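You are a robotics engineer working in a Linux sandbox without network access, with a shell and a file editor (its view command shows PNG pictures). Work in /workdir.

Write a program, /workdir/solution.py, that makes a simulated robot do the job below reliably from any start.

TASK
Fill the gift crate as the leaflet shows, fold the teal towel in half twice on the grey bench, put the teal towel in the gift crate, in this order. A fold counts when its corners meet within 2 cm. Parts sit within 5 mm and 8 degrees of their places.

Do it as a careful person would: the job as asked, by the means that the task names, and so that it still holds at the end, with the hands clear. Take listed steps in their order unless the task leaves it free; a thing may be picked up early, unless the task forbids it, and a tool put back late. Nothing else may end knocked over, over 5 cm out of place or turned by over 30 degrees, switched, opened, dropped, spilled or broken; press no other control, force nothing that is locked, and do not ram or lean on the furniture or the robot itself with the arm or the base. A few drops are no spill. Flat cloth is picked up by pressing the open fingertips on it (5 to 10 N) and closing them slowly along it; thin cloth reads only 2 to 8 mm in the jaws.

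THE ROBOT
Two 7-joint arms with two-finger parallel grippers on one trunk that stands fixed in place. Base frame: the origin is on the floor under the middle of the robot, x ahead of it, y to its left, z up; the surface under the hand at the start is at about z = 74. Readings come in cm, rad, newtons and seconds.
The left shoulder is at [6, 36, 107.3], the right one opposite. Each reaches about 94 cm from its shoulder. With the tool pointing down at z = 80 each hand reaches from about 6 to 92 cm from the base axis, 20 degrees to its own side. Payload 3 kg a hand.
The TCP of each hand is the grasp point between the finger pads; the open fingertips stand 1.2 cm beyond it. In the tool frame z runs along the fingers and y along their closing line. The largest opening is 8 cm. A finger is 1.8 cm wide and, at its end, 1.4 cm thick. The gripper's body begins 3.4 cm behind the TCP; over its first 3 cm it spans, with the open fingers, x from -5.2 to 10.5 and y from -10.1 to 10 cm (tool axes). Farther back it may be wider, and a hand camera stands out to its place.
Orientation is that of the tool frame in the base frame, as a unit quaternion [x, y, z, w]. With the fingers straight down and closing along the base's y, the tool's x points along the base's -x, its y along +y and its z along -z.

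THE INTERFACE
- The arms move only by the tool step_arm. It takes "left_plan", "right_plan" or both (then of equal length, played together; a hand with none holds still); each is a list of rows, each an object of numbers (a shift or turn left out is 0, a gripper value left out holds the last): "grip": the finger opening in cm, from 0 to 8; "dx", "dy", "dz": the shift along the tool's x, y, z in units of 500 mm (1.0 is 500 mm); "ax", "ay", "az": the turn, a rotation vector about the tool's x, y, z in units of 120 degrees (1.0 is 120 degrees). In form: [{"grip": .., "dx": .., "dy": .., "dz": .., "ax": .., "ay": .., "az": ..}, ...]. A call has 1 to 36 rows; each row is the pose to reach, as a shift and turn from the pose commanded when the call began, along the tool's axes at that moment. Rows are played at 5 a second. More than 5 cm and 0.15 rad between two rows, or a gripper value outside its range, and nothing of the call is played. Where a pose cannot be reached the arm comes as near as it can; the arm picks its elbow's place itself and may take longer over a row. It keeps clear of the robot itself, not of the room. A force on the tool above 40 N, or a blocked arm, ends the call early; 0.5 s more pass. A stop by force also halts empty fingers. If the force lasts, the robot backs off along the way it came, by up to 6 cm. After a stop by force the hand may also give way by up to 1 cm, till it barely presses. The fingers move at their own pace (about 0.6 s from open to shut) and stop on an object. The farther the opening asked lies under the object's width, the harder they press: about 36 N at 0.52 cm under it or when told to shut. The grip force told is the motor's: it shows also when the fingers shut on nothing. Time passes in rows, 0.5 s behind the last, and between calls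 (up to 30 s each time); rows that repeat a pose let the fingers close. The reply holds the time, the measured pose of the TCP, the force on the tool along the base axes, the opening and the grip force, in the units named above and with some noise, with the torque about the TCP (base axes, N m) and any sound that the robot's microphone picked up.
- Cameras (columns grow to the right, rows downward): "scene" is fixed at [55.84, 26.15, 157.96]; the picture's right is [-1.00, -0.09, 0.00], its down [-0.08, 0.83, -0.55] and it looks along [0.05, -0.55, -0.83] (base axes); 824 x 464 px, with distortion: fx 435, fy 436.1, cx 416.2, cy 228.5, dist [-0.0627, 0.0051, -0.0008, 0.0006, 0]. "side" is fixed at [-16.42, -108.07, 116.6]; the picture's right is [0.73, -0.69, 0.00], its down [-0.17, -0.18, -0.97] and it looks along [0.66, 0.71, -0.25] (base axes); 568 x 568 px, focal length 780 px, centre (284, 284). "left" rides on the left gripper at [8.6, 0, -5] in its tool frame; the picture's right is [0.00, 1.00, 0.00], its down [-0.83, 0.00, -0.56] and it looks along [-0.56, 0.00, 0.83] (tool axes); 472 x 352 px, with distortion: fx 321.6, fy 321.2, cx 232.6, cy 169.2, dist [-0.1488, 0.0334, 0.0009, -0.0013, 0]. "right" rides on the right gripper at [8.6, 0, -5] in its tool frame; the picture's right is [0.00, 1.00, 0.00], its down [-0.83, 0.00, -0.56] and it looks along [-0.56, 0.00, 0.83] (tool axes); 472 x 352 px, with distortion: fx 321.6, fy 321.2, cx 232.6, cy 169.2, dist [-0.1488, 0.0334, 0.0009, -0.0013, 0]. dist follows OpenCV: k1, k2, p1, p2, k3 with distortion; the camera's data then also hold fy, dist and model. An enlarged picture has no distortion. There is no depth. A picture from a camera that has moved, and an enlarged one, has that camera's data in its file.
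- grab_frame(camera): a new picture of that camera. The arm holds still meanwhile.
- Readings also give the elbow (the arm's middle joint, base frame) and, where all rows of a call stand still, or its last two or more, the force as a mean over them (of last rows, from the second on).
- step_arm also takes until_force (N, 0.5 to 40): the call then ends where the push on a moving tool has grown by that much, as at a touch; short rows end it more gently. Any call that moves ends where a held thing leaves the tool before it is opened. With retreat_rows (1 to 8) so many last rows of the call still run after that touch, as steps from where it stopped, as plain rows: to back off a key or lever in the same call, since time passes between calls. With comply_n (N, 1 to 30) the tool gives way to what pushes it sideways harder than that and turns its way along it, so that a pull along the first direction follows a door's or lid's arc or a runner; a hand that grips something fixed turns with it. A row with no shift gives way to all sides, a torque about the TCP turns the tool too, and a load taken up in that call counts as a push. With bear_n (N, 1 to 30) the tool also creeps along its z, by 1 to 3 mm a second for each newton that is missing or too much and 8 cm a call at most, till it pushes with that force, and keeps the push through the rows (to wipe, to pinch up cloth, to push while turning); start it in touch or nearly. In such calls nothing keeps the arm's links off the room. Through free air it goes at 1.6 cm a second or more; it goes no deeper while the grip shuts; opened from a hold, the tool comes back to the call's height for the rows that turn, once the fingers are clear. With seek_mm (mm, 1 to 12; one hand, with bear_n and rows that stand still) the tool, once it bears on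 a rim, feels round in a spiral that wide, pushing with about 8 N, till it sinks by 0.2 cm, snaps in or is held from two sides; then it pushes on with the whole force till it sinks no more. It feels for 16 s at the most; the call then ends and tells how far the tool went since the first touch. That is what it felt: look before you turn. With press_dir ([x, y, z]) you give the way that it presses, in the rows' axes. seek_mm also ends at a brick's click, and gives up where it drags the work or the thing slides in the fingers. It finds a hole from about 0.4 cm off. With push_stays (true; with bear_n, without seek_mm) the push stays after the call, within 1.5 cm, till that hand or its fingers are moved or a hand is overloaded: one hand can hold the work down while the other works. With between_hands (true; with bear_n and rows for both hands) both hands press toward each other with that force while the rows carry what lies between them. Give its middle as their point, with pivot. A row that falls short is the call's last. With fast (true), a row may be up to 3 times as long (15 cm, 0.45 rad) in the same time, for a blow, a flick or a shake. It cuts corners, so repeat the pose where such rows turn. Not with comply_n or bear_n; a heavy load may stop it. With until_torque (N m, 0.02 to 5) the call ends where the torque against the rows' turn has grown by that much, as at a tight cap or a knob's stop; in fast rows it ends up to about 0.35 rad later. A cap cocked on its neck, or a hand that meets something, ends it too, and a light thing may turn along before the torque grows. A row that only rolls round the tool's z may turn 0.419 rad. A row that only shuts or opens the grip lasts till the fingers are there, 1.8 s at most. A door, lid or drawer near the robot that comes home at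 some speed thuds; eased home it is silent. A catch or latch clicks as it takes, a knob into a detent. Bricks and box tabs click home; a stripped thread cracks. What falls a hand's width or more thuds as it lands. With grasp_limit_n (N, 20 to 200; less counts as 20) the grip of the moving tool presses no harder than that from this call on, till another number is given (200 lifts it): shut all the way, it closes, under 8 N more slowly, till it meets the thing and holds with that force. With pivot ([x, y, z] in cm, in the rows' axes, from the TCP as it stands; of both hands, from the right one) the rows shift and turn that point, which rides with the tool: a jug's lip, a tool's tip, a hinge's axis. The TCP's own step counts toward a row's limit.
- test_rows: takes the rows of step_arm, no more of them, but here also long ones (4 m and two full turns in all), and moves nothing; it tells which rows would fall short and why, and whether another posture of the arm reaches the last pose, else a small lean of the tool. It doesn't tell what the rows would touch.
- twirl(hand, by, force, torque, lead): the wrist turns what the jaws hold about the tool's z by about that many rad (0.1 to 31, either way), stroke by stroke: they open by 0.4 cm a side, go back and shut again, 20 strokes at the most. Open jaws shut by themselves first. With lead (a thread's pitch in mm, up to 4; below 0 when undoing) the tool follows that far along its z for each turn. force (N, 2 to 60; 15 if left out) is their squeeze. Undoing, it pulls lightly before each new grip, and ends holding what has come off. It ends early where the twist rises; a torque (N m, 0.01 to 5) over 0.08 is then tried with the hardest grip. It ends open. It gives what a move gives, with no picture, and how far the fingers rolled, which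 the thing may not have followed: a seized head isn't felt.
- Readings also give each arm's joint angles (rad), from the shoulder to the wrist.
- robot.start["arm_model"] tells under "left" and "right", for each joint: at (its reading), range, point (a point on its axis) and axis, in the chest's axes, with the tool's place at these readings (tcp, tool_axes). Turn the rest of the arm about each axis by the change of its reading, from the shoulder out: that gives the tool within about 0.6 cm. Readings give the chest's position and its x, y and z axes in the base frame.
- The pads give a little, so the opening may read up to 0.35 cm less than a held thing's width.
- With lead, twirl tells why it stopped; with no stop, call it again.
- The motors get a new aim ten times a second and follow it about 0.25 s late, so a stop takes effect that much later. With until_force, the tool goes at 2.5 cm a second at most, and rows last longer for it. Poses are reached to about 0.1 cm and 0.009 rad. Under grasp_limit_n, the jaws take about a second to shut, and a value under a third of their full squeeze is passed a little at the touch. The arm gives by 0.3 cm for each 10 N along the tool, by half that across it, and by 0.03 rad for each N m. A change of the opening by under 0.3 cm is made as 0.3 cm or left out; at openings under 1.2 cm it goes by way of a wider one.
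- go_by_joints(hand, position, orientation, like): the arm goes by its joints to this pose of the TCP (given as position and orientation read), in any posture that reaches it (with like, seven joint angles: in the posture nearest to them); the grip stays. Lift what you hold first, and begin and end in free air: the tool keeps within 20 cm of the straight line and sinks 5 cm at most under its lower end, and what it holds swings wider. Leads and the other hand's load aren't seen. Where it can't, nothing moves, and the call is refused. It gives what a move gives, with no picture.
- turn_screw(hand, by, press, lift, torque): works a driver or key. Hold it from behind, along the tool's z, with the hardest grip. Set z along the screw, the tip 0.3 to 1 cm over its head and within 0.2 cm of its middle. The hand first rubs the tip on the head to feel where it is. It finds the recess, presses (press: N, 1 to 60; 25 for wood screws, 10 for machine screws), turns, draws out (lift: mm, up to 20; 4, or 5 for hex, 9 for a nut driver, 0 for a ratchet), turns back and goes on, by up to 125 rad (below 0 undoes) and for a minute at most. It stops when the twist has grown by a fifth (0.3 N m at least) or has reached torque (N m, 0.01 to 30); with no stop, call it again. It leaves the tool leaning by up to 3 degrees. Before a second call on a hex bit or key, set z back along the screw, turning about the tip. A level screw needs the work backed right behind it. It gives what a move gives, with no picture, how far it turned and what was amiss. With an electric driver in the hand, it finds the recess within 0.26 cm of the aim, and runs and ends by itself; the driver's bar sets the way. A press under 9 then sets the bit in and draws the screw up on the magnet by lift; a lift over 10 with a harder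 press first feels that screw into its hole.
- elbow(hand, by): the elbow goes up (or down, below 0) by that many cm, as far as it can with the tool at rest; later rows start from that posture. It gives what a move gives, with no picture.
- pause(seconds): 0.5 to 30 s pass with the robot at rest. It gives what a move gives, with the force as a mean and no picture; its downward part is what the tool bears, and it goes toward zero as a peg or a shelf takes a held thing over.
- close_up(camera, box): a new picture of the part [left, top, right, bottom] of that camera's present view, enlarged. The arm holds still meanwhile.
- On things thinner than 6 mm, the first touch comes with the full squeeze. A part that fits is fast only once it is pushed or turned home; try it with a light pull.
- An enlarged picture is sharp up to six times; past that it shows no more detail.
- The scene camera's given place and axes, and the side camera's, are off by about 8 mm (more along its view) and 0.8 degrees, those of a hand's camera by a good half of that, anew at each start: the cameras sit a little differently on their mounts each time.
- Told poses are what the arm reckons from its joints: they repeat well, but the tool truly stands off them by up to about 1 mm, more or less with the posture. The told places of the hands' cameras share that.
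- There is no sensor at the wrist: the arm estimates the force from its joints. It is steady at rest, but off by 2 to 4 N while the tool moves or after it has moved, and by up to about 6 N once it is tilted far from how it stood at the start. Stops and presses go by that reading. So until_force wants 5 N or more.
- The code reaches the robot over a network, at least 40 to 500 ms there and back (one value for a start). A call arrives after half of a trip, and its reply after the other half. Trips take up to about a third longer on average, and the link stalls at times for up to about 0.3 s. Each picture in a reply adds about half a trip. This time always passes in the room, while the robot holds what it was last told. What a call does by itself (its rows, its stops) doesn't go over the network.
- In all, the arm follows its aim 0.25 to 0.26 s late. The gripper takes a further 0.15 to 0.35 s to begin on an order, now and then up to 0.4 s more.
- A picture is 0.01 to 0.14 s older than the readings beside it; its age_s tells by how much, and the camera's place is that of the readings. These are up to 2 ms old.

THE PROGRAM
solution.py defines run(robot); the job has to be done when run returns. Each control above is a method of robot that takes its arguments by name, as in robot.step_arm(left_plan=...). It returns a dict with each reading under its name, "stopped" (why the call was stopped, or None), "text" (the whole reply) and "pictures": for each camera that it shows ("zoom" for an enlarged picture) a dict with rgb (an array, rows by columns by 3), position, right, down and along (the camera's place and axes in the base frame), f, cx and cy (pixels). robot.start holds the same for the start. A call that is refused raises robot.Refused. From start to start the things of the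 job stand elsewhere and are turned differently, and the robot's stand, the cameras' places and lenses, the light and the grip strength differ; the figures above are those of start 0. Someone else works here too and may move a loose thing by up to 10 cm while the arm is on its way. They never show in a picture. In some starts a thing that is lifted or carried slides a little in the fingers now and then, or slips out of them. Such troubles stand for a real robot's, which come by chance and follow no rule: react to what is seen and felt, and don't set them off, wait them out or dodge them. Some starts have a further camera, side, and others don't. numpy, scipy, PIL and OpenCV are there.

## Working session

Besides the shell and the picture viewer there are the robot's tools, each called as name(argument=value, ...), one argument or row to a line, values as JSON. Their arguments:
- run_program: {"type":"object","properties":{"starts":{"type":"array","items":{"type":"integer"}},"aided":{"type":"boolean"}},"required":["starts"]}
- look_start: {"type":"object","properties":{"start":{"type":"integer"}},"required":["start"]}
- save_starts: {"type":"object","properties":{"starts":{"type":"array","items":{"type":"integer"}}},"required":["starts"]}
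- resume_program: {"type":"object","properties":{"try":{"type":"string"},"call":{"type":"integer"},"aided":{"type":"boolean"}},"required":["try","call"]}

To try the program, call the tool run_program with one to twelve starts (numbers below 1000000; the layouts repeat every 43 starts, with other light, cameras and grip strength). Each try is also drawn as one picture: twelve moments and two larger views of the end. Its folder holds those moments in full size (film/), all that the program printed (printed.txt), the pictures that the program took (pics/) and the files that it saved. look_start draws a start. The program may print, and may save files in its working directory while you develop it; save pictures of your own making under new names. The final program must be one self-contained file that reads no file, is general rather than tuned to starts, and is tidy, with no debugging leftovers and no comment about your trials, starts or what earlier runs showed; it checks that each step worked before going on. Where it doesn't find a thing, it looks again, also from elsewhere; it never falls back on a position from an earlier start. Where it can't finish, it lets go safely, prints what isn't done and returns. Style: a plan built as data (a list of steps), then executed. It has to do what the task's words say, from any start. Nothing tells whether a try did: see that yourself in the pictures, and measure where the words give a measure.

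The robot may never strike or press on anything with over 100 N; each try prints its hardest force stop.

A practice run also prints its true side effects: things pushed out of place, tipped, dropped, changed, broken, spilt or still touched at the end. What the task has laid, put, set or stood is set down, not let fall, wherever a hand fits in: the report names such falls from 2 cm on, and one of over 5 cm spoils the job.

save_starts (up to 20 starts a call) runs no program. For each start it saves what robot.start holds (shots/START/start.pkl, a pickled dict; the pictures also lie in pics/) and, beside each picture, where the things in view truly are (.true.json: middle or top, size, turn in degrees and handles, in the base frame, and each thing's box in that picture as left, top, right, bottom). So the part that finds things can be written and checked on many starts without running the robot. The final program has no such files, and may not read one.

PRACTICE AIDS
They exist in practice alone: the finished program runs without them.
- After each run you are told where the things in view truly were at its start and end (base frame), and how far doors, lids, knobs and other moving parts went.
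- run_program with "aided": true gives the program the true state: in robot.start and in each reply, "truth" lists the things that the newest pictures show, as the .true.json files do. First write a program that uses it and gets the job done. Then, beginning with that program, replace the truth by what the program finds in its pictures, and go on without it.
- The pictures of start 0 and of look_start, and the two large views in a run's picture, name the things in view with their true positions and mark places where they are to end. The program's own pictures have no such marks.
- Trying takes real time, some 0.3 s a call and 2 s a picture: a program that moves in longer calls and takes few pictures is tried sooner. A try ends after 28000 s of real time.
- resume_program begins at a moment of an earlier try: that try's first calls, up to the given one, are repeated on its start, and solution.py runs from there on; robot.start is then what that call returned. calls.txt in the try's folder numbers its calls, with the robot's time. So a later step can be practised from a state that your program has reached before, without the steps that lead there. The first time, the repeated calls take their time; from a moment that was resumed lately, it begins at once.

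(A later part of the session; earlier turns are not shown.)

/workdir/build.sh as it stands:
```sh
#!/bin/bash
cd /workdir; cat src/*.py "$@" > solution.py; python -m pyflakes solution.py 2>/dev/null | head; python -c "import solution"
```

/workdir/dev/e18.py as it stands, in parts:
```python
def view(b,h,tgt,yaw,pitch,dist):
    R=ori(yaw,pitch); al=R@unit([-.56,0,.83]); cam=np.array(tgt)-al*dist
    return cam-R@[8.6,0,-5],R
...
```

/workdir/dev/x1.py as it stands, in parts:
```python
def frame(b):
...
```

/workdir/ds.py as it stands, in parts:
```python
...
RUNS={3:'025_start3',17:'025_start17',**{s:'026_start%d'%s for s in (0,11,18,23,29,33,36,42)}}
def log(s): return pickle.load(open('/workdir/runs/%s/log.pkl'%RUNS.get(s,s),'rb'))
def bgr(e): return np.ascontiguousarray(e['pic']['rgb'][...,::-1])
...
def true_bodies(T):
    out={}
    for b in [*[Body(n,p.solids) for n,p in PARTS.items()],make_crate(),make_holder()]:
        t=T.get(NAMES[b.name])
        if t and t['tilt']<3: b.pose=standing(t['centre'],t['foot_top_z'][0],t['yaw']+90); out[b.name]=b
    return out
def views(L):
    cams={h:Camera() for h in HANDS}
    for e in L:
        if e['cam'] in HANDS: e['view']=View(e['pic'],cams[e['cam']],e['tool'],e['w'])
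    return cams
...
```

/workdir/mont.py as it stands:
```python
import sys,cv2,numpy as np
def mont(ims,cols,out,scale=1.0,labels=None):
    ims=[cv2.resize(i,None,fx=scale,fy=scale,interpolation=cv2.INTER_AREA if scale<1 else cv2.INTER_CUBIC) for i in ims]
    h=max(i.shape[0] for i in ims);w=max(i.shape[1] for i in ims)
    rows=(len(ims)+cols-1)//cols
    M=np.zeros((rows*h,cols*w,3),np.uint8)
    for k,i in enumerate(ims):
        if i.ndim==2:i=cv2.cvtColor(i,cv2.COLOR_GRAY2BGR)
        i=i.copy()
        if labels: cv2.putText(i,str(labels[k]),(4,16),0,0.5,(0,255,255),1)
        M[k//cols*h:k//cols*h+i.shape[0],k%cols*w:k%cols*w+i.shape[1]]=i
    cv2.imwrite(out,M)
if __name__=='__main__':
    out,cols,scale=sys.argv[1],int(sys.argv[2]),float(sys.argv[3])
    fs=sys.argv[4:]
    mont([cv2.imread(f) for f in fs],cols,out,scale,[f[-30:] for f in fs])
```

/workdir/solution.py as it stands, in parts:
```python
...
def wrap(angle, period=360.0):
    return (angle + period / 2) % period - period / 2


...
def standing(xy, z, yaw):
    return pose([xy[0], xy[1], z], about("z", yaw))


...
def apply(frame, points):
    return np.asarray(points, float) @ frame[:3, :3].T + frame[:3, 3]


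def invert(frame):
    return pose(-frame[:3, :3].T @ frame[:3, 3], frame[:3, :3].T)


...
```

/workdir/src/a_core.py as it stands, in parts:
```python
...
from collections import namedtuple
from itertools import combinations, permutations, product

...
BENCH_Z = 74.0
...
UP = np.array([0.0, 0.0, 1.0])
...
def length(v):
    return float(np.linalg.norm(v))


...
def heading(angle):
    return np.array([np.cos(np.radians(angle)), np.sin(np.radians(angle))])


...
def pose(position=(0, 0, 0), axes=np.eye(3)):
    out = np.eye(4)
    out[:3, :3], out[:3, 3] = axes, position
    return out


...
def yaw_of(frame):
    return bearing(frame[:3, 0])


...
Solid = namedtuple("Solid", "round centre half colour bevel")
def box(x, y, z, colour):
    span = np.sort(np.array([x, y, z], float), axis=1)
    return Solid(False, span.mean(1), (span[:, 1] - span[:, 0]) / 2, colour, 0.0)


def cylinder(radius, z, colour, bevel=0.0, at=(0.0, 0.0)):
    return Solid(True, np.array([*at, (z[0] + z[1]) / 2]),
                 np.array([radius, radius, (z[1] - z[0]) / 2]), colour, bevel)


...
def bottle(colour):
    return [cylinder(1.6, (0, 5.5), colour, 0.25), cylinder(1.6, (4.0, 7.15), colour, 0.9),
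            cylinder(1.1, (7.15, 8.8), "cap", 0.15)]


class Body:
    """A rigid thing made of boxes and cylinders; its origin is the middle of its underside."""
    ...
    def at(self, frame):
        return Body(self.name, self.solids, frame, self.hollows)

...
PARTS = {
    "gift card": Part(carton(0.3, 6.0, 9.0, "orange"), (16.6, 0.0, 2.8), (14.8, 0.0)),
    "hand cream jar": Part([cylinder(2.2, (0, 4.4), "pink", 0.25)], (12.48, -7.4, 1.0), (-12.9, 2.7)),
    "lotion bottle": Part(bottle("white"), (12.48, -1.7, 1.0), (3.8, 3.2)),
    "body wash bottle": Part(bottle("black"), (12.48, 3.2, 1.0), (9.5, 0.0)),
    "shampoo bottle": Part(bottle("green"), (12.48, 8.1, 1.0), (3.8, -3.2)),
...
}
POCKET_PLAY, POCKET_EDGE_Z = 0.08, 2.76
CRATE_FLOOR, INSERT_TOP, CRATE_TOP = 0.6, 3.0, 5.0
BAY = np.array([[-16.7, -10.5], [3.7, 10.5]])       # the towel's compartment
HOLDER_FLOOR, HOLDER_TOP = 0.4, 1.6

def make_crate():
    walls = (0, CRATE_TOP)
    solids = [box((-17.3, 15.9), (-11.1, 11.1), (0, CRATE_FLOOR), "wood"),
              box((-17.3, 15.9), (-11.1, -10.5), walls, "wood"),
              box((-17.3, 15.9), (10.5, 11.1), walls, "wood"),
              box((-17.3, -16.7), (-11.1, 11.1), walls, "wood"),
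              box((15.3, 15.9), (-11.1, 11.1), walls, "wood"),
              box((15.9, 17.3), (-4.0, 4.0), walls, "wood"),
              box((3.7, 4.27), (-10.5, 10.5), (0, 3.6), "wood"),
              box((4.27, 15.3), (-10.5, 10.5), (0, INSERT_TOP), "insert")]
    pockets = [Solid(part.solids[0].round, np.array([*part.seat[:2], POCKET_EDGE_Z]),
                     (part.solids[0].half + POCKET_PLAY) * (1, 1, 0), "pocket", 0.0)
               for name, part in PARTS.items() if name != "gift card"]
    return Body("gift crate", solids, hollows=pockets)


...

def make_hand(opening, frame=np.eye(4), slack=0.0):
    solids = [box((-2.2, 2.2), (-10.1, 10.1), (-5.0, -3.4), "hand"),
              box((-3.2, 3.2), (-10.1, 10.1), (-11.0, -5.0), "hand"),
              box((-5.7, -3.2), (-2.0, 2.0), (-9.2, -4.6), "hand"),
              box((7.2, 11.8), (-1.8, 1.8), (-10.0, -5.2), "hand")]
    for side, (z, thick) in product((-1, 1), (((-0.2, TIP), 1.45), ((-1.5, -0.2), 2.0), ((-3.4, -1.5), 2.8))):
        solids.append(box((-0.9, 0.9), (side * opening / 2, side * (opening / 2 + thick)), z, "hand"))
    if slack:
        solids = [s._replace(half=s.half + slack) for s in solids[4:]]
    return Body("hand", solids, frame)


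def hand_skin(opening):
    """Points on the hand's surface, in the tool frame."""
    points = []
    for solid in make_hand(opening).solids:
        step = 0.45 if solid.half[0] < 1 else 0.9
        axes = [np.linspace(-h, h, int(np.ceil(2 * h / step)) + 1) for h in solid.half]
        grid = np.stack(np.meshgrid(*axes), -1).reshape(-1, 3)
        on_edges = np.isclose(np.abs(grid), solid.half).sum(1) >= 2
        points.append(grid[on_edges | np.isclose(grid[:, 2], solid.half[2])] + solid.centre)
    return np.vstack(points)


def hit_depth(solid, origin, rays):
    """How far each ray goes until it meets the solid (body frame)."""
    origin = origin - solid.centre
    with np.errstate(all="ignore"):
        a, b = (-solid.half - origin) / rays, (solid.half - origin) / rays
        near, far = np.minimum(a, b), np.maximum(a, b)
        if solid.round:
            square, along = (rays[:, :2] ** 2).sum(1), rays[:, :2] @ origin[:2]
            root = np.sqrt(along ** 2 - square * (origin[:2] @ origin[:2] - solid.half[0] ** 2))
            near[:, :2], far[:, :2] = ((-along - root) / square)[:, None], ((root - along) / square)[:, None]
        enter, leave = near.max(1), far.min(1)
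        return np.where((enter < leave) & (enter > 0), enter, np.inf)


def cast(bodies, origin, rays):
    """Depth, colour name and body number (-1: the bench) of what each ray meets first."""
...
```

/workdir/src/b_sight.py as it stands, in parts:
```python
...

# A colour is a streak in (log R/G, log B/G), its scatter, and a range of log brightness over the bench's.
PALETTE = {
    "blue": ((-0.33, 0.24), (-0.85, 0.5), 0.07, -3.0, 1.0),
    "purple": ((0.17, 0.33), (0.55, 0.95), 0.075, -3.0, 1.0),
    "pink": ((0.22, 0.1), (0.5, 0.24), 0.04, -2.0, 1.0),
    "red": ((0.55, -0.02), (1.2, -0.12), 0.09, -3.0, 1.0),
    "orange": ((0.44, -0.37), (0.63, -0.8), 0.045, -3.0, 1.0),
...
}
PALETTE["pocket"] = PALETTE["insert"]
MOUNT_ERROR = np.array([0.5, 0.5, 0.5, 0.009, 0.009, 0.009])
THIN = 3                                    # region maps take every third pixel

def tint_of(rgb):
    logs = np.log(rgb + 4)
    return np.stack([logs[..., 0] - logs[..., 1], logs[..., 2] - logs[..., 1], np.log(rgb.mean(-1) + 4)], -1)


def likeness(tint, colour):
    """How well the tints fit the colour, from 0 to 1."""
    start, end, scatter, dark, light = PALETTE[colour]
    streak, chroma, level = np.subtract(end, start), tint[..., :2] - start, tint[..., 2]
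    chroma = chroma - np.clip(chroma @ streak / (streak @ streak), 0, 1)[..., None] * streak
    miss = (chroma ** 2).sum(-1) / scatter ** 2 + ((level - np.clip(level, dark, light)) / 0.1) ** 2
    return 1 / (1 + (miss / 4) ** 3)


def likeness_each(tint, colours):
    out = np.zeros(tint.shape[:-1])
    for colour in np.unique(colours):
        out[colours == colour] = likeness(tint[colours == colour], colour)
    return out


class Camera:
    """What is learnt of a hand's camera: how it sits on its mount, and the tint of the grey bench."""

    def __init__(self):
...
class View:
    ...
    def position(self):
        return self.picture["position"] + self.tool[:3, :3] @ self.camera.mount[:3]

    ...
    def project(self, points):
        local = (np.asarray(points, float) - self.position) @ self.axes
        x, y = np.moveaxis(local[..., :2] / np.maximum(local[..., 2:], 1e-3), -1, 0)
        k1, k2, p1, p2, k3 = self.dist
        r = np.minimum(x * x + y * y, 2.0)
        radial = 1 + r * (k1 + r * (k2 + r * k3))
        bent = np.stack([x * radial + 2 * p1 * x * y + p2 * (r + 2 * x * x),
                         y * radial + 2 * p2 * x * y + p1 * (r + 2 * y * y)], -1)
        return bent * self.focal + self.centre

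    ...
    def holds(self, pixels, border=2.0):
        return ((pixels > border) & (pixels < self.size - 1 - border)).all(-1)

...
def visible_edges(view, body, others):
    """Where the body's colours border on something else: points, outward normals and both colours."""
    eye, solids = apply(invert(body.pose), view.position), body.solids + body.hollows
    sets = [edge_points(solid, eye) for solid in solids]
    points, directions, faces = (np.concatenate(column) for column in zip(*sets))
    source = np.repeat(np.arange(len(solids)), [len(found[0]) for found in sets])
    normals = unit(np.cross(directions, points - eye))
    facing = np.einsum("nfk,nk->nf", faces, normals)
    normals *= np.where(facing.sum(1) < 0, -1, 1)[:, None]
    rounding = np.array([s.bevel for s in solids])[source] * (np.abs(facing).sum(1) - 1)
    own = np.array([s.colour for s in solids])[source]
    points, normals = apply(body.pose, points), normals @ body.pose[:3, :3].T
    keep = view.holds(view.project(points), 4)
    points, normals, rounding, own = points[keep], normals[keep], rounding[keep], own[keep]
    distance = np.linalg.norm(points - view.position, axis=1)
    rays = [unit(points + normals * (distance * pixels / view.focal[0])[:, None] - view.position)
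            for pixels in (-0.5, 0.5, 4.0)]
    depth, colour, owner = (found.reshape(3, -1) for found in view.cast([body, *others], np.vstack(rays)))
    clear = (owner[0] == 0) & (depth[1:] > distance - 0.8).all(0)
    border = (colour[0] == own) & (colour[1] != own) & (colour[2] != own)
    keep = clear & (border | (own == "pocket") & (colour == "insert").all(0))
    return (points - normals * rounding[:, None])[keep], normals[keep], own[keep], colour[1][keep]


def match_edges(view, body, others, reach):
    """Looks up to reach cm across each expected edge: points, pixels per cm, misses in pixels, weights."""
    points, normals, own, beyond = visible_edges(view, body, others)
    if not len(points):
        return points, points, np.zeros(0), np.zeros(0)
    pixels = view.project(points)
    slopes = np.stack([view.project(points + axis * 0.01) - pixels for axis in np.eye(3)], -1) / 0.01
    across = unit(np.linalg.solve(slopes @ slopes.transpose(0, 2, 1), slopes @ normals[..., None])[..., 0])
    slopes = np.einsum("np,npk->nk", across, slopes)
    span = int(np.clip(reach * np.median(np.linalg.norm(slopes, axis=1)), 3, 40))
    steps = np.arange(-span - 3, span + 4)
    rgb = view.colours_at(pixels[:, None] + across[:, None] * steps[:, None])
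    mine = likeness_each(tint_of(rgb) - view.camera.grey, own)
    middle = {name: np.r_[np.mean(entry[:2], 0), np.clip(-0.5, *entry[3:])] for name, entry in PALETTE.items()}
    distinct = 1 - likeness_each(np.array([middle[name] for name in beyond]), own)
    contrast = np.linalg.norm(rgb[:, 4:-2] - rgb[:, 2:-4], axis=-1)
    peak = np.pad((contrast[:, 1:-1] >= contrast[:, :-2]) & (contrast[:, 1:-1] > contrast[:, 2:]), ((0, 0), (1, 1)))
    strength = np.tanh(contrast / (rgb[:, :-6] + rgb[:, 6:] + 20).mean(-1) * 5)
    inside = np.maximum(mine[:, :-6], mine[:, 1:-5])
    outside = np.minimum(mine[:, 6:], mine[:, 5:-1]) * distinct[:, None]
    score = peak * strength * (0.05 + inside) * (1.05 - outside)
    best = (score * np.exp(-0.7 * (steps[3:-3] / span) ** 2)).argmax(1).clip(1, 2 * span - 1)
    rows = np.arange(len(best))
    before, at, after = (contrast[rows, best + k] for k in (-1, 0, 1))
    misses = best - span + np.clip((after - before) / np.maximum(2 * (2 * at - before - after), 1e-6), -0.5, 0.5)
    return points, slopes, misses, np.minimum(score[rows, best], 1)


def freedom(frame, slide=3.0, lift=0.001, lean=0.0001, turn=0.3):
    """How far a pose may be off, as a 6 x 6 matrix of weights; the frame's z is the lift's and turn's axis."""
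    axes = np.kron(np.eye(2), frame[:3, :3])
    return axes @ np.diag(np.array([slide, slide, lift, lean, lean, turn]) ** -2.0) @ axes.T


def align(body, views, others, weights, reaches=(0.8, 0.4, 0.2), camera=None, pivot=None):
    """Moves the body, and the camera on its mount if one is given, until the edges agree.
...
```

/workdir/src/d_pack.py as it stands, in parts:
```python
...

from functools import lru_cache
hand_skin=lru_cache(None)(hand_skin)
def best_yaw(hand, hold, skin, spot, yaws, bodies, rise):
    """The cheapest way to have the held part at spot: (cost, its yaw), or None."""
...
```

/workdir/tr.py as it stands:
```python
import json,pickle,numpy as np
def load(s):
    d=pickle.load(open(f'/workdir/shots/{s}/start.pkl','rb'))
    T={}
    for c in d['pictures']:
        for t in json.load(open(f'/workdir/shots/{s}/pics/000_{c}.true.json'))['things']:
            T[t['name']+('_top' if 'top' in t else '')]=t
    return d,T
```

```bash
cd /workdir && python - <<'E'
from tr import *
from solution import *
import collections
R=collections.defaultdict(list)
for s in range(43):
    d,T=load(s)
    if 'gift crate' not in T or 'grey bench_top' not in T: print('no crate',s); continue
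    c=T['gift crate']; by=T['grey bench_top']['yaw']+90
    F=invert(standing(c['centre'],74,by))
    for n,t in T.items():
        if 'centre' in t: R[n].append([*apply(F,t['centre'])[:2],wrap(t.get('yaw',0)+90-by)])
    R['bench'].append([*apply(F,T['grey bench_top']['top'])[:2],T['grey bench_top']['size'][1]])
for n,v in R.items(): v=np.array(v); print(n,len(v),v.min(0).round(1),v.max(0).round(1))
E
```

```text
no crate 12
no crate 15
no crate 17
no crate 20
gift crate 39 [   0.    0. -176.] [0. 0. 5.]
small shampoo bottle 39 [ -0.3 -26.7  -5. ] [  5.1 -21.8   0. ]
small body wash bottle 39 [  5.4 -27.4  -5. ] [ 16.4 -18.6  65. ]
small lotion bottle 39 [ -0.3 -27.6  -5. ] [ 16.5 -15.4  34. ]
hand cream jar 39 [-21.  -20.2 -28. ] [-11.4 -15.9  28. ]
guest soap carton 39 [ -6.  -23.3  -5. ] [ -0.5 -18.6   0. ]
lip balm 39 [ -19.5  -31.5 -172. ] [ -3.8 -14.9 173. ]
scent roller 39 [-11.2 -18.9  -5. ] [ -5.5 -14.4   0. ]
nail brush carton 39 [ -17.5  -29.9 -119. ] [ -2.  -21.1 104. ]
gift card 39 [ 10.7 -24.   -5. ] [ 16.2 -18.6   0. ]
teal towel 39 [-7.2 24.4 45. ] [ 8.7 37.1 90. ]
toiletries holder 34 [ -4.1 -23.4  -2. ] [  1.4 -18.6   0. ]
bench 39 [ 15.3 -15.   79. ] [ 20.7 -12.6  79. ]
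gift set leaflet 11 [ 30.7 -17.  -13. ] [35.5 -1.4  5. ]
```

```bash
cd /workdir && python - <<'E'
s=open('src/a_core.py').read()
s=s.replace("cylinder(1.6, (0, 5.5), colour, 0.25), cylinder(1.6, (4.0, 7.15), colour, 0.9)","cylinder(1.6, (0, 5.5), colour, 0.25), cylinder(1.6, (5.5, 7.15), colour, 0.9)")
a=s.index("def make_crate"); b=s.index("def make_hand")
s=s[:a]+'''def pocket(part, xy, z, play, colour):
    """The rim of the pocket that takes the part."""
    foot = part.solids[0]
    return Solid(foot.round, np.array([*xy, z]), (foot.half + play) * (1, 1, 0), colour, 0.0)


def make_crate():
    walls = (0, CRATE_TOP)
    solids = [box((-17.3, 15.9), (-11.1, 11.1), (0, CRATE_FLOOR), "wood"),
              box((-17.3, 15.9), (-11.1, -10.5), walls, "wood"),
              box((-17.3, 15.9), (10.5, 11.1), walls, "wood"),
              box((-17.3, -16.7), (-11.1, 11.1), walls, "wood"),
              box((15.3, 15.9), (-11.1, 11.1), walls, "wood"),
              box((15.9, 17.3), (-4.0, 4.0), walls, "wood"),
              box((3.7, 4.27), (-10.5, 10.5), (0, 3.6), "wood"),
              box((4.27, 15.3), (-10.5, 10.5), (0, INSERT_TOP), "insert")]
    rims = [pocket(part, part.seat[:2], 2.76, 0.08, "insert") for name, part in PARTS.items() if name != CARD]
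    return Body("gift crate", solids, rims=rims)


def make_holder():
    solids = [box((-15.85, 15.85), (-5.8, 5.8), (0, HOLDER_TOP), "holder"),
              box((13.85, 15.85), (-5.8, 5.8), (0, 3.4), "holder")]
    rims = [pocket(part, part.stock, HOLDER_TOP, 0.2, "holder") for name, part in PARTS.items() if name != CARD]
    return Body("holder", solids, rims=rims)


'''+s[b:]
s=s.replace("POCKET_PLAY, POCKET_EDGE_Z = 0.08, 2.76\n",'CARD = "gift card"\n')
s=s.replace("hollows","rims")
s=s.replace("from itertools import","from functools import lru_cache\nfrom itertools import")
s=s.replace('''def hand_skin(opening):
    """Points on the hand's surface, in the tool frame."""''','''@lru_cache(None)
def hand_skin(opening):
    """Points on the hand's surface, in the tool frame."""''')
s=s.replace('''def hit_depth''','''@lru_cache(None)
def skin_of(name):
    """Evenly spread points on a thing's surface with their normals, areas and colours."""
    body = make_crate() if name == "gift crate" else Body(name, PARTS[name].solids)
    step = 2.2 if name == "gift crate" else 0.33 * (body.half[1] * body.height) ** 0.4
    patches = []

    def spread(half):
        count = max(1, round(2 * half / step))
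        return (np.arange(count) * 2 + 1 - count) * half / count, 2 * half / count

    for solid in body.solids:
        (xs, dx), (ys, dy), (zs, dz) = (spread(half) for half in solid.half)
        if solid.round:
            arcs, arc = spread(np.pi * solid.half[0])
            ring = [np.append(heading(np.degrees(a / solid.half[0])), 0) for a in arcs]
            found = [(out * solid.half[0] + UP * z, out, arc * dz) for out, z in product(ring, zs)]
            found += [(np.array([x, y, end * solid.half[2]]), UP * end, dx * dy)
                      for x, y, end in product(xs, ys, (-1, 1)) if np.hypot(x, y) < solid.half[0]]
        else:
            found = []
            for axis, end in product(range(3), (-1, 1)):
                spans = [[end * solid.half[k]] if k == axis else span for k, span in enumerate((xs, ys, zs))]
                area = dx * dy * dz / (dx, dy, dz)[axis]
                found += [(np.array(point), np.eye(3)[axis] * end, area) for point in product(*spans)]
        patches += [(point + solid.centre, normal, area, solid.colour) for point, normal, area in found]
    points, normals, areas, colours = (np.array(column) for column in zip(*patches))
    bare = body.at(np.eye(4)).distance(points + 0.05 * normals) > 0.02
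    if name == "gift crate":
        bare &= normals[:, 2] > 0.5
    return points[bare], normals[bare], areas[bare], colours[bare]


def hit_depth''')
open('src/a_core.py','w').write(s)
s=open('src/d_pack.py').read()
s=s.replace("from functools import lru_cache\nhand_skin=lru_cache(None)(hand_skin)\n","")
open('src/d_pack.py','w').write(s)
s=open('src/b_sight.py').read()
s=s.replace('PALETTE["pocket"] = PALETTE["insert"]\n','').replace("body.hollows","body.rims")
s=s.replace('''    points, normals, rounding, own = points[keep], normals[keep], rounding[keep], own[keep]
''','''    points, normals, rounding, own, source = (x[keep] for x in (points, normals, rounding, own, source))
    if not keep.any():
        return points, normals, own, own
''')
s=s.replace('''    keep = clear & (border | (own == "pocket") & (colour == "insert").all(0))
''','''    keep = clear & np.where(source < len(body.solids), border, (colour == own).all(0))
''')
s=s.replace("local = (np.asarray(points, float) - self.position) @ self.axes","points = np.asarray(points) + np.float32(0)\n        local = (points - self.position.astype(points.dtype)) @ self.axes.astype(points.dtype)")
s=s.replace("k1, k2, p1, p2, k3 = self.dist\n","k1, k2, p1, p2, k3 = self.dist.tolist()\n")
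s+='''# ---------------------------------------------------------------- searching by colour

class Evidence:
    """Says how well poses of one body explain the colours that the other bodies leave unexplained."""

    def __init__(self, view, body, others):
        self.view = view
        self.points, self.normals, self.areas, colours = skin_of(body.name)
        self.colours, self.layer = np.unique(colours, return_inverse=True)
        self.rays = view.rays(view.grid.reshape(-1, 2))
        depth, expected, _ = (found.reshape(view.grid.shape[:2]) for found in view.cast(others, self.rays))
        explained = likeness_each(view.tint, expected)
        self.maps = np.array([likeness(view.tint, colour) * (2 - explained) - 1 for colour in self.colours], np.float32)
        self.depth = cv2.erode(depth.astype(np.float32), np.ones((2, 2)))

    def seeds(self, count, chance, in_range):
        """Rays through unexplained pixels, each with a point of the body that has this colour."""
        telling = ~np.isin(self.colours, ("white", "black"))
        weight = np.maximum(self.maps - 0.3, 0).reshape(len(self.colours), -1) * telling[:, None]
        weight = (weight * in_range(self.view.position, self.rays)).ravel().astype(float)
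        if weight.sum() < 1.5:
            return np.zeros((0, 3)), np.zeros((0, 3))
        layer, pixel = np.divmod(chance.choice(len(weight), count, p=weight / weight.sum()), len(self.rays))
        spots = np.zeros((count, 3))
        for k in np.unique(layer):
            spots[layer == k] = chance.choice(self.points[self.layer == k], np.sum(layer == k))
        return self.rays[pixel], spots

    def score(self, axes, places):
        """For each pose the evidence that it covers, and the part of the picture that shows it."""
        turned = axes.transpose(0, 2, 1).astype(np.float32)
        points = self.points.astype(np.float32) @ turned + places[:, None].astype(np.float32)
        eyes = np.einsum("mji,mj->mi", axes, self.view.position - places)
        facing = np.maximum(eyes @ self.normals.T - (self.points * self.normals).sum(1), 0)
        distance = np.sqrt((eyes ** 2).sum(1)[:, None] - 2 * eyes @ self.points.T + (self.points ** 2).sum(1))
        pixels = self.view.project(points)
        column, row = np.moveaxis(np.clip((pixels + 0.5) / THIN, 0, self.view.size // THIN - 1).astype(int), -1, 0)
        shown = self.view.holds(pixels) & (distance < self.depth[row, column] + 0.3)
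        cover = shown * self.areas * facing / distance ** 3
        return (cover * self.maps[self.layer, row, column]).sum(1), cover.sum(1)


def climb(rate, axes, places, free, chance):
    """Lets the best of many poses improve by ever smaller chance steps; upright ones stay upright."""
    scores = rate(axes, places)
    for keep, shift in ((48, 0.9), (36, 0.7), (24, 0.5), (16, 0.4), (12, 0.3), (8, 0.2), (6, 0.15), (6, 0.1)):
        order = np.argsort(-scores)
        order = np.r_[order[free[order]][:keep // 2], order[~free[order]][:keep // 2]]
        brood = 360 // len(order)
        parents = np.repeat(order, brood)
        steps = chance.normal(size=(len(parents), 6)) * shift * chance.uniform(0.2, 1.3, (len(parents), 1))
        steps[::brood] = 0
        steps[~free[parents], 2:5] = 0
        axes = Rotation.from_rotvec(steps[:, 3:] * 0.3).as_matrix() @ axes[parents]
        places, free = places[parents] + steps[:, :3], free[parents]
        scores = rate(axes, places)
        best = scores.reshape(-1, brood).argmax(1) + np.arange(len(order)) * brood
        axes, places, free, scores = axes[best], places[best], free[best], scores[best]
    return axes, places, free, scores


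def search(body, views, others, in_range, levels, tumbled):
    """The poses that fit the pictures' colours best: upright on one of the levels and, if tumbled, any."""
    chance, lift = np.random.default_rng(0), UP * body.height / 2
    evidence = [Evidence(view, body, others) for view in views]
    axes, middles, free = [], [], []
    for item in evidence:
        rays, spots = item.seeds((2400 if tumbled else 900) // len(views), chance, in_range)
        if len(rays):
            loose = chance.random(len(rays)) < 0.75 * tumbled
            turns = Rotation.from_rotvec(UP * chance.uniform(0, 2 * np.pi, (len(rays), 1))).as_matrix()
            turns[loose] = Rotation.from_quat(chance.normal(size=(len(rays), 4))).as_matrix()[loose]
            z = np.where(loose, 9.0 * chance.random(len(rays)) ** 1.5, chance.choice(levels, len(rays)) + spots[:, 2])
            hits = item.view.position + rays * ((BENCH_Z + z - item.view.position[2]) / rays[:, 2])[:, None]
            axes.append(turns)
            middles.append(hits - np.einsum("mij,mj->mi", turns, spots - lift))
            free.append(loose)
    if not axes:
        return []
    nearness = [(view.position[2] - BENCH_Z - 4) ** 2 for view in views]

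    def rate(turns, centres):
        lowest = centres[:, 2] + (turns[:, 2] @ (evidence[0].points - lift).T).min(1)
        places = centres - turns @ lift
        total = sum(item.score(turns, places)[0] * weight for item, weight in zip(evidence, nearness))
        return total - 20 * np.maximum(BENCH_Z - 0.1 - lowest, 0)

    axes, middles, free, scores = climb(rate, np.vstack(axes), np.vstack(middles), np.concatenate(free), chance)
    return [(pose(middles[k] - axes[k] @ lift, axes[k]), scores[k]) for k in np.argsort(-scores) if scores[k] > 0]


'''
open('src/b_sight.py','w').write(s)
E
./build.sh; cat > t_s.py <<'E'
from ds import *
import time
np.set_printoptions(suppress=True,precision=2,linewidth=150)
print({n:len(skin_of(n)[0]) for n in [*PARTS,'gift crate']})
for s in RUNS:
    L=log(s); cams=views(L); E=[e for e in L if e['tag']=='cal']; h=E[0]['cam']; B=true_bodies(L[7]['T']); tc=B['gift crate'].pose
    c=make_crate(); t0=time.time()
    R=search(c,[L[0]['view'],L[1]['view']],[],lambda o,r:1,[0.],False)
    print(s,'crate %.1fs'%(time.time()-t0),[(round(sc),round(length(p[:3,3]-tc[:3,3]),1),round(wrap(yaw_of(p)-yaw_of(tc)))) for p,sc in R])
    c.pose=R[0][0]
    V=[e['view'] for e in L if e['cam']==h and e['tag'] in('first','cal','survey')]
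    q=align(c,V,[],freedom(c.pose),(2,1,.5,.25,.25),cams[h])
    V=[L[6]['view'],L[7]['view']]; found=[c]; out=[]
    for n in PARTS:
        b=Body(n,PARTS[n].solids); t0=time.time()
        def rng(o,r):
            p=o+r*((74-o[2])/np.minimum(r[:,2:],-1e-3)); p=apply(invert(c.pose),p); return np.hypot(p[:,0],p[:,1])<48
        R=search(b,V,found,rng,[0.,.4],False)
        if not R: out.append(n[:4]+' none'); continue
        b.pose=R[0][0]; e0=length((b.pose-B[n].pose)[:2,3]); q=align(b,V,found,freedom(b.pose,lift=.3),(.6,.3,.2)); found.append(b)
        out.append('%s %d %.1f>%.1f,%.1f q%.1f'%(n[:4],R[0][1],e0,length((b.pose-B[n].pose)[:2,3]),(b.pose-B[n].pose)[2,3],q))
    print('   ',' | '.join(out),'%.1fs'%(time.time()-t0))
E
python t_s.py
```

```text
{'gift card': 94, 'hand cream jar': 127, 'lotion bottle': 119, 'body wash bottle': 119, 'shampoo bottle': 119, 'nail brush carton': 104, 'lip balm': 108, 'scent roller': 106, 'soap carton': 120, 'gift crate': 204}
3 crate 0.2s [(465, 0.6, 0), (465, 0.6, 0), (463, 0.6, 0)]
    gift 10 0.5>0.2,-0.4 q0.5 | hand 34 0.3>0.1,-0.0 q0.8 | loti 15 0.5>0.2,-0.4 q0.8 | body 7 0.2>0.1,-0.0 q0.7 | sham 11 0.5>0.1,-0.0 q0.7 | nail 28 0.4>0.3,0.0 q0.5 | lip  5 0.4>0.1,0.4 q0.7 | scen 10 0.3>0.2,-0.4 q0.8 | soap 30 0.6>0.2,-0.0 q0.8 0.1s
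17 crate 0.2s [(336, 0.9, 1), (335, 1.0, 2), (334, 1.1, 1)]
    gift 11 0.7>0.1,-0.2 q0.6 | hand 33 0.2>0.1,-0.1 q0.8 | loti 11 0.4>0.1,-0.1 q0.9 | body 19 0.6>0.3,-0.3 q0.8 | sham 6 0.4>0.1,-0.1 q0.7 | nail 21 0.3>0.1,0.2 q0.9 | lip  8 0.1>0.1,0.4 q0.9 | scen 11 0.2>0.2,0.1 q0.8 | soap 36 0.5>0.1,-0.1 q0.8 0.1s
0 crate 0.3s [(420, 1.0, -1), (420, 1.1, -1), (420, 1.1, -2)]
    gift 15 0.9>0.3,-0.4 q0.6 | hand 35 0.4>0.2,-0.1 q0.9 | loti 13 0.4>0.2,-0.4 q0.9 | body 14 0.2>0.3,-0.1 q0.7 | sham 9 0.3>0.3,-0.1 q0.6 | nail 29 0.5>0.3,-0.0 q0.8 | lip  8 0.2>0.2,0.0 q0.8 | scen 10 0.1>0.3,-0.5 q0.8 | soap 34 0.3>0.3,-0.0 q0.8 0.2s
11 crate 0.2s [(501, 0.7, 0), (500, 0.7, 0), (500, 0.7, 0)]
    gift 8 1.2>1.4,-0.4 q0.4 | hand 17 0.1>0.2,-0.0 q0.9 | loti 14 0.3>0.1,-0.1 q0.9 | body 9 0.4>0.2,-0.1 q0.7 | sham 11 0.4>0.1,-0.0 q0.7 | nail 26 0.3>0.1,-0.0 q1.0 | lip  8 0.0>0.1,-0.1 q0.6 | scen 11 0.1>0.2,-0.4 q0.7 | soap 30 0.4>0.1,-0.1 q0.9 0.1s
18 crate 0.2s [(504, 0.6, 0), (503, 0.5, -1), (502, 0.6, 0)]
    gift 7 0.8>0.2,-0.4 q0.6 | hand 35 0.3>0.1,-0.1 q0.9 | loti 10 0.3>0.1,0.3 q0.7 | body 7 0.6>0.3,-0.4 q0.7 | sham 10 0.3>0.1,-0.1 q0.7 | nail 27 0.2>0.1,-0.0 q0.7 | lip  6 0.1>0.1,-0.0 q1.0 | scen 11 0.3>0.1,0.0 q0.7 | soap 30 0.5>0.2,-0.1 q0.9 0.2s
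23 crate 0.2s [(531, 0.5, 1), (531, 0.5, 0), (528, 0.6, 0)]
    gift 2 0.6>0.1,-0.1 q0.6 | hand 2 0.4>0.1,0.0 q0.6 | loti 12 0.4>0.2,-0.1 q0.9 | body 10 0.3>0.2,-0.4 q0.7 | sham 10 0.2>0.1,-0.0 q0.6 | nail 29 0.2>0.1,-0.0 q0.8 | lip  1 0.3>0.1,0.0 q0.8 | scen 9 0.3>0.2,-0.0 q0.8 | soap 14 0.7>0.2,-0.4 q0.6 0.2s
29 crate 0.2s [(601, 0.4, -1), (601, 0.4, -1), (599, 0.3, -1)]
    gift 8 0.6>0.2,-0.4 q0.6 | hand 23 0.0>0.2,-0.0 q0.8 | loti 14 0.4>0.1,-0.1 q0.9 | body 1 0.3>0.1,-0.0 q0.6 | sham 10 0.4>0.1,-0.0 q0.7 | nail 26 0.3>0.2,-0.0 q0.8 | lip  8 0.2>0.1,-0.0 q1.0 | scen 11 0.2>0.0,-0.4 q0.7 | soap 32 0.4>0.1,-0.0 q0.8 0.2s
33 crate 0.2s [(352, 0.6, -2), (351, 0.6, -1), (351, 0.9, -2)]
    gift 6 0.5>0.2,-0.4 q0.6 | hand 32 0.4>0.2,-0.0 q0.8 | loti 10 0.4>0.1,0.0 q0.8 | body 13 0.3>0.2,-0.0 q0.8 | sham 3 0.3>0.1,-0.0 q0.6 | nail 25 0.3>0.1,-0.0 q0.8 | lip  10 0.2>0.2,-0.0 q1.0 | scen 13 0.2>0.2,-0.0 q0.8 | soap 33 0.4>0.2,-0.0 q0.8 0.2s
36 crate 0.3s [(456, 1.0, 0), (455, 0.8, 0), (454, 0.9, 0)]
    gift 9 0.3>0.1,-0.4 q0.6 | hand 35 0.3>0.1,-0.0 q0.8 | loti 14 0.1>0.1,-0.1 q0.9 | body 8 0.0>0.1,-0.0 q0.7 | sham 11 0.2>0.1,-0.3 q0.6 | nail 25 0.3>0.1,0.3 q0.9 | lip  4 0.3>0.2,-0.0 q1.0 | scen 11 0.3>0.2,-0.0 q0.7 | soap 29 0.3>0.2,-0.0 q0.8 0.1s
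42 crate 0.2s [(489, 0.5, 1), (488, 0.5, 0), (488, 0.5, 0)]
    gift 15 0.7>0.3,-0.1 q0.6 | hand 35 0.2>0.1,-0.1 q0.9 | loti 13 0.2>0.1,-0.1 q0.9 | body 21 0.5>0.0,-0.1 q0.7 | sham 8 0.4>0.0,-0.4 q0.6 | nail 29 0.2>0.2,0.4 q0.8 | lip  8 0.2>0.1,-0.4 q0.8 | scen 10 0.3>0.2,-0.1 q0.7 | soap 35 0.2>0.1,-0.0 q0.8 0.2s
```

```bash
cd /workdir && cat > t_c.py <<'E'
from ds import *
COL={'orange':(0,120,255),'pink':(200,120,255),'white':(255,255,255),'black':(40,40,40),'green':(0,200,0),'blue':(255,0,0),'purple':(200,0,150),'red':(0,0,255),'yellow':(0,220,220),'cap':(120,255,255),'wood':(40,70,130),'insert':(60,100,0),'teal':(200,200,0),'holder':(110,90,90),'bench':(170,170,170)}
def classes(v):
    t=tint_of(v.rgb)-v.camera.grey; K=list(COL); Lk=np.array([likeness(t,k)*(0.8 if k in('white','black') else 1) for k in K]); im=np.array(list(COL.values()),np.uint8)[Lk.argmax(0)]; im[Lk.max(0)<.4]=(0,0,0); return im
if __name__=='__main__':
    ims=[]
    for s,i in eval(sys.argv[1]):
        L=log(s); views(L); ims+=[bgr(L[i]),classes(L[i]['view'])]
    mont(ims,4,'v/a.png')
E
python t_c.py "[(23,6),(23,7),(29,6),(11,6),(23,13),(33,7)]"
```

```text
(no output)
```

View /workdir/v/a.png

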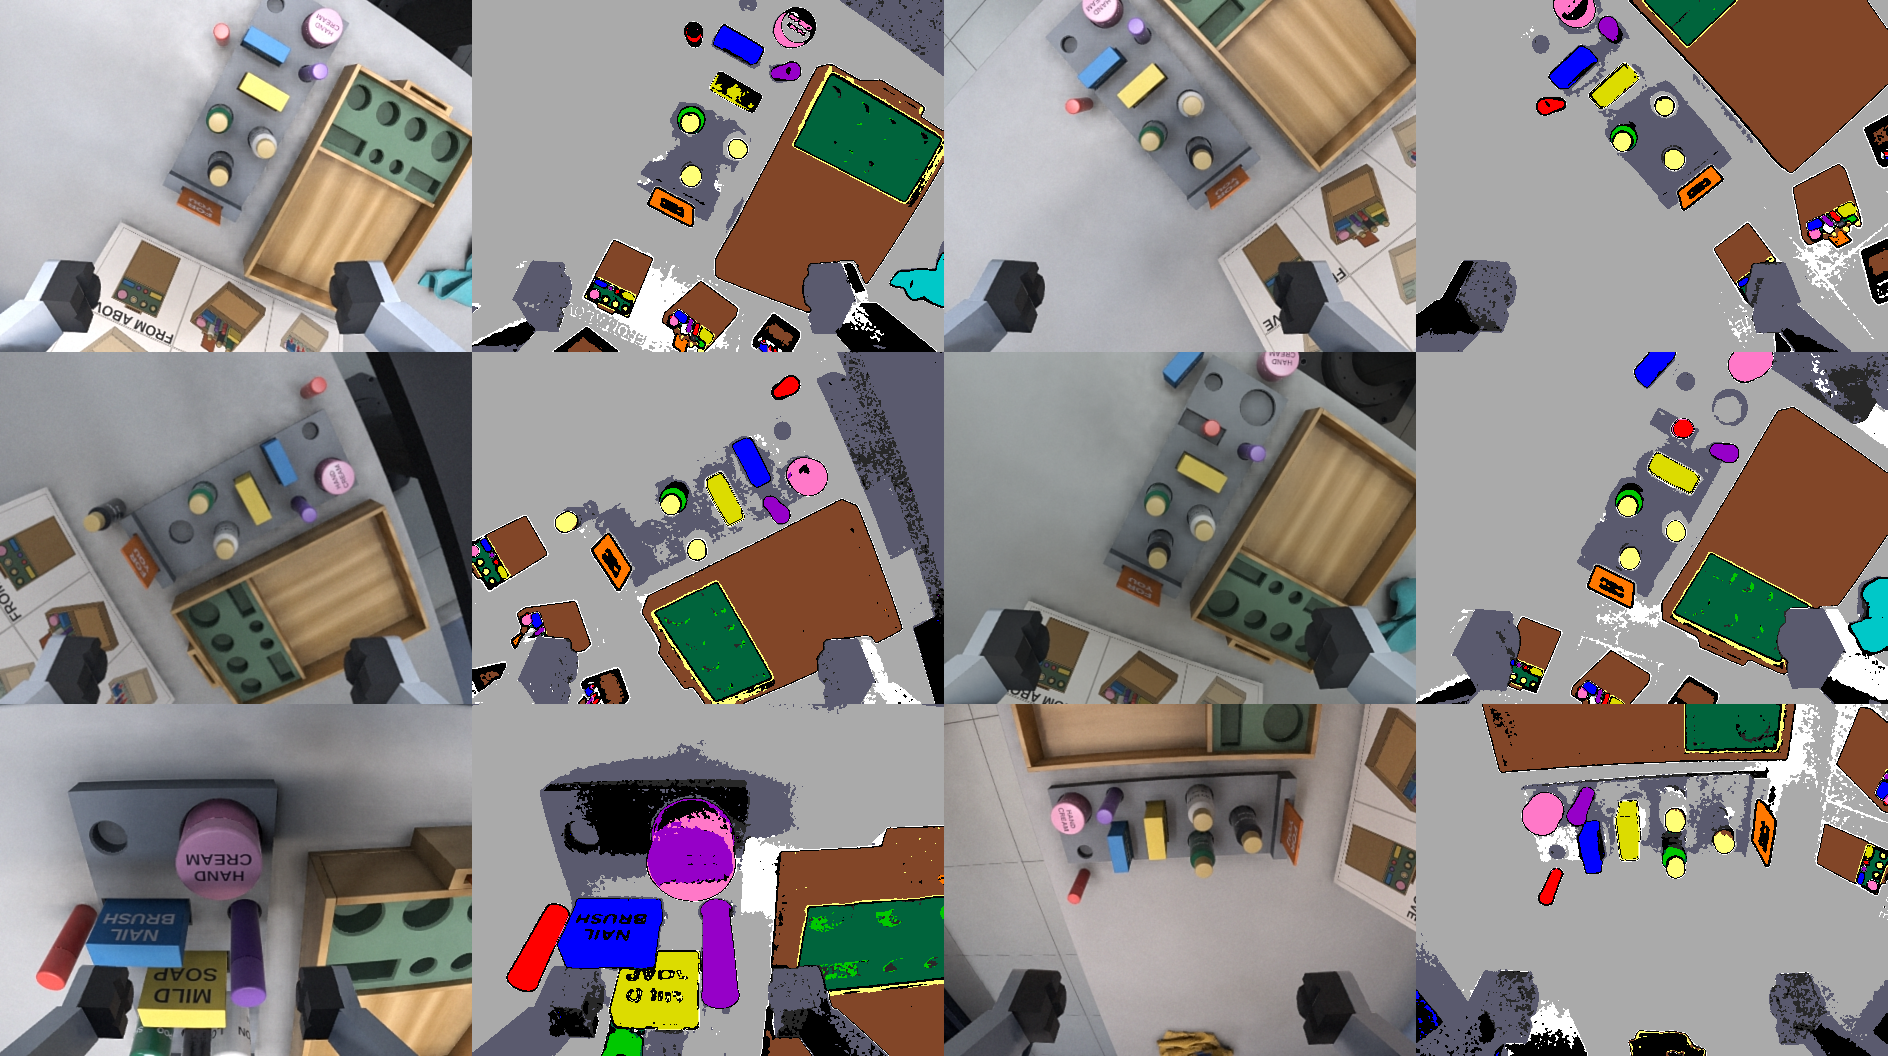

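```bash
cd /workdir && python - <<'E'
s=open('src/b_sight.py').read()
a=s.index("# A colour is a streak"); b=s.index("MOUNT_ERROR")
s=s[:a]+'''# Ranges of hue and saturation in the plane (log R/G, log B/G), and of log brightness over the bench's.
PALETTE = {
    "red": ((-18, 8), (0.38, 2.5), (-3, 1)),
    "pink": ((14, 46), (0.17, 0.8), (-2, 1)),
    "purple": ((54, 80), (0.28, 2.0), (-3, 1)),
    "blue": ((130, 162), (0.3, 1.6), (-3, 1)),
    "teal": ((168, 187), (0.33, 1.8), (-2.2, 1)),
    "green": ((192, 213), (0.38, 2.5), (-3, 0)),
    "insert": ((208, 229), (0.19, 0.36), (-2.5, 0.2)),
    "yellow": ((271, 283), (0.48, 1.3), (-2, 1)),
    "cap": ((284, 292.5), (0.24, 0.5), (-1.6, 1)),
    "wood": ((299, 309), (0.24, 0.75), (-2, 1)),
    "orange": ((308, 328), (0.48, 1.3), (-3, 1)),
    "white": ((0, 360), (0, 0.08), (-0.85, 1)),
    "black": ((0, 360), (0, 0.28), (-4, -1.05)),
    "holder": ((0, 360), (0, 0.12), (-2, -0.15)),
    "bench": ((0, 360), (0, 0.07), (-0.7, 0.15)),
    "hand": ((0, 360), (0, 0.15), (-4, 1)),
}
'''+s[b:]
a=s.index("def tint_of"); b=s.index("def likeness_each")
s=s[:a]+'''def tint_of(rgb):
    """Log R/G, log B/G and log brightness, with the camera's soft clipping of highlights undone."""
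    rgb = rgb + 4 + np.maximum(rgb - 195, 0) ** 2 / 45
    logs = np.log(rgb)
    return np.stack([logs[..., 0] - logs[..., 1], logs[..., 2] - logs[..., 1], np.log(rgb.mean(-1))], -1)


def likeness(tint, colour):
    """How well the tints fit the colour, from 0 to 1."""
    hues, saturations, levels = PALETTE[colour]
    saturation, level = np.hypot(tint[..., 0], tint[..., 1]), tint[..., 2]
    hue = np.abs(wrap(np.degrees(np.arctan2(tint[..., 1], tint[..., 0])) - np.mean(hues)))
    miss = (np.radians(np.maximum(hue - np.ptp(hues) / 2, 0)) * saturation / 0.02) ** 2
    miss += ((saturation - np.clip(saturation, *saturations)) / 0.03) ** 2
    miss += ((level - np.clip(level, *levels)) / 0.12) ** 2
    return 1 / (1 + miss ** 2)


def typical_tint(colour):
    hues, saturations, levels = PALETTE[colour]
    return np.append(heading(np.mean(hues)) * 1.3 * saturations[0], np.clip(-0.5, *levels))


'''+s[b:]
a=s.index("    middle = {name:"); b=s.index("    contrast = np.linalg")
s=s[:a]+'''    names, which = np.unique(beyond, return_inverse=True)
    distinct = 1 - likeness_each(np.array([typical_tint(name) for name in names])[which], own)
'''+s[b:]
s=s.replace("self.maps = np.array([likeness(view.tint, colour) * (2 - explained) - 1 for colour in self.colours], np.float32)","self.maps = np.array([likeness(view.tint, colour) * (1.6 - explained) - 0.6 for colour in self.colours])")
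open('src/b_sight.py','w').write(s)
E
./build.sh; python t_c.py "[(23,6),(23,7),(29,6),(11,20),(23,13),(33,7)]"; python t_s.py | grep -v crate
```

```text
    gift 18 0.5>0.2,-0.4 q0.5 | hand 36 0.4>0.1,-0.0 q0.8 | loti 14 0.4>0.1,-0.1 q0.9 | body 19 0.1>0.1,-0.0 q0.7 | sham 14 0.5>0.1,-0.3 q0.6 | nail 28 0.4>0.3,0.0 q0.5 | lip  7 0.2>0.0,-0.0 q0.7 | scen 11 0.3>0.2,-0.4 q0.7 | soap 30 0.6>0.2,-0.0 q0.8 0.2s
    gift 21 0.5>0.1,-0.2 q0.6 | hand 35 0.1>0.1,-0.1 q0.8 | loti 12 0.4>0.1,-0.1 q0.9 | body 28 0.4>0.2,-0.1 q0.8 | sham 10 0.4>0.2,-0.1 q0.6 | nail 21 0.2>0.1,0.2 q0.9 | lip  9 0.2>0.1,0.4 q0.9 | scen 12 0.2>0.2,0.1 q0.8 | soap 37 0.5>0.0,-0.0 q0.8 0.1s
    gift 22 0.7>0.3,-0.1 q0.6 | hand 35 0.3>0.2,-0.1 q0.9 | loti 13 0.2>0.2,-0.1 q0.9 | body 29 0.5>0.3,-0.1 q0.8 | sham 13 0.4>0.3,-0.1 q0.6 | nail 30 0.5>0.2,0.3 q0.9 | lip  8 0.5>0.2,0.0 q0.9 | scen 10 0.2>0.3,-0.1 q0.8 | soap 24 0.6>0.3,-0.4 q0.7 0.2s
    gift 19 0.8>0.2,-0.4 q0.6 | hand 18 0.1>0.2,-0.0 q0.9 | loti 13 0.4>0.1,-0.4 q0.9 | body 22 0.3>0.2,-0.1 q0.8 | sham 14 0.4>0.1,-0.0 q0.6 | nail 26 0.3>0.1,-0.0 q1.0 | lip  9 0.1>0.1,-0.1 q0.6 | scen 11 0.1>0.2,-0.4 q0.7 | soap 30 0.6>0.1,-0.1 q0.9 0.1s
    gift 17 0.6>0.1,-0.1 q0.6 | hand 36 0.2>0.1,-0.0 q0.9 | loti 12 11.1>10.8,0.3 q0.5 | body 5 6.3>6.4,-0.1 q0.3 | sham 3 0.3>0.4,0.0 q0.8 | nail 27 0.3>0.1,-0.0 q0.7 | lip  5 0.2>0.2,0.4 q1.0 | scen 11 0.1>0.1,0.0 q0.7 | soap 31 0.7>0.2,-0.1 q0.9 0.2s
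    gift 13 0.6>0.1,-0.4 q0.5 | hand 25 0.4>0.2,-0.0 q0.8 | loti 11 6.4>6.6,-0.0 q0.4 | body 0 37.9>37.9,-0.4 q0.0 | sham 7 0.5>0.2,0.0 q0.5 | nail 29 0.4>0.1,-0.4 q0.7 | lip  8 0.3>0.1,-0.0 q0.9 | scen 10 0.1>0.1,-0.0 q0.6 | soap 17 0.7>0.3,-0.4 q0.7 0.1s
    gift 18 0.6>0.1,-0.1 q0.6 | hand 35 0.1>0.1,-0.1 q0.9 | loti 13 0.4>0.1,-0.1 q0.9 | body 16 0.1>0.1,0.3 q0.7 | sham 13 0.5>0.2,-0.3 q0.6 | nail 26 0.3>0.2,-0.0 q0.8 | lip  10 0.2>0.2,0.3 q1.0 | scen 12 0.1>0.2,0.0 q0.7 | soap 32 0.5>0.1,-0.0 q0.8 0.1s
    gift 13 0.3>0.2,-0.0 q0.6 | hand 33 0.5>0.2,-0.0 q0.8 | loti 11 0.4>0.1,0.0 q0.8 | body 24 0.4>0.2,-0.0 q0.8 | sham 8 0.4>0.1,-0.0 q0.6 | nail 26 0.2>0.1,-0.0 q0.7 | lip  11 0.2>0.2,-0.0 q1.0 | scen 14 0.2>0.2,-0.0 q0.8 | soap 26 0.5>0.3,-0.3 q0.7 0.2s
    gift 17 0.4>0.1,-0.4 q0.6 | hand 36 0.3>0.1,-0.0 q0.8 | loti 13 6.2>6.4,-0.0 q0.5 | body 6 6.6>6.7,-0.1 q0.3 | sham 5 0.0>0.2,-0.0 q0.7 | nail 26 0.3>0.1,0.3 q0.9 | lip  5 0.3>0.2,-0.0 q1.0 | scen 11 0.2>0.2,-0.0 q0.6 | soap 16 0.4>0.2,-0.4 q0.7 0.1s
    gift 23 0.7>0.1,-0.4 q0.6 | hand 35 0.3>0.1,-0.1 q0.9 | loti 13 0.4>0.1,-0.1 q0.9 | body 29 0.5>0.0,-0.1 q0.8 | sham 13 0.4>0.0,-0.4 q0.6 | nail 29 0.2>0.2,0.4 q0.8 | lip  10 0.2>0.1,-0.0 q0.7 | scen 11 0.1>0.2,-0.1 q0.7 | soap 35 0.3>0.2,0.0 q0.8 0.1s
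```

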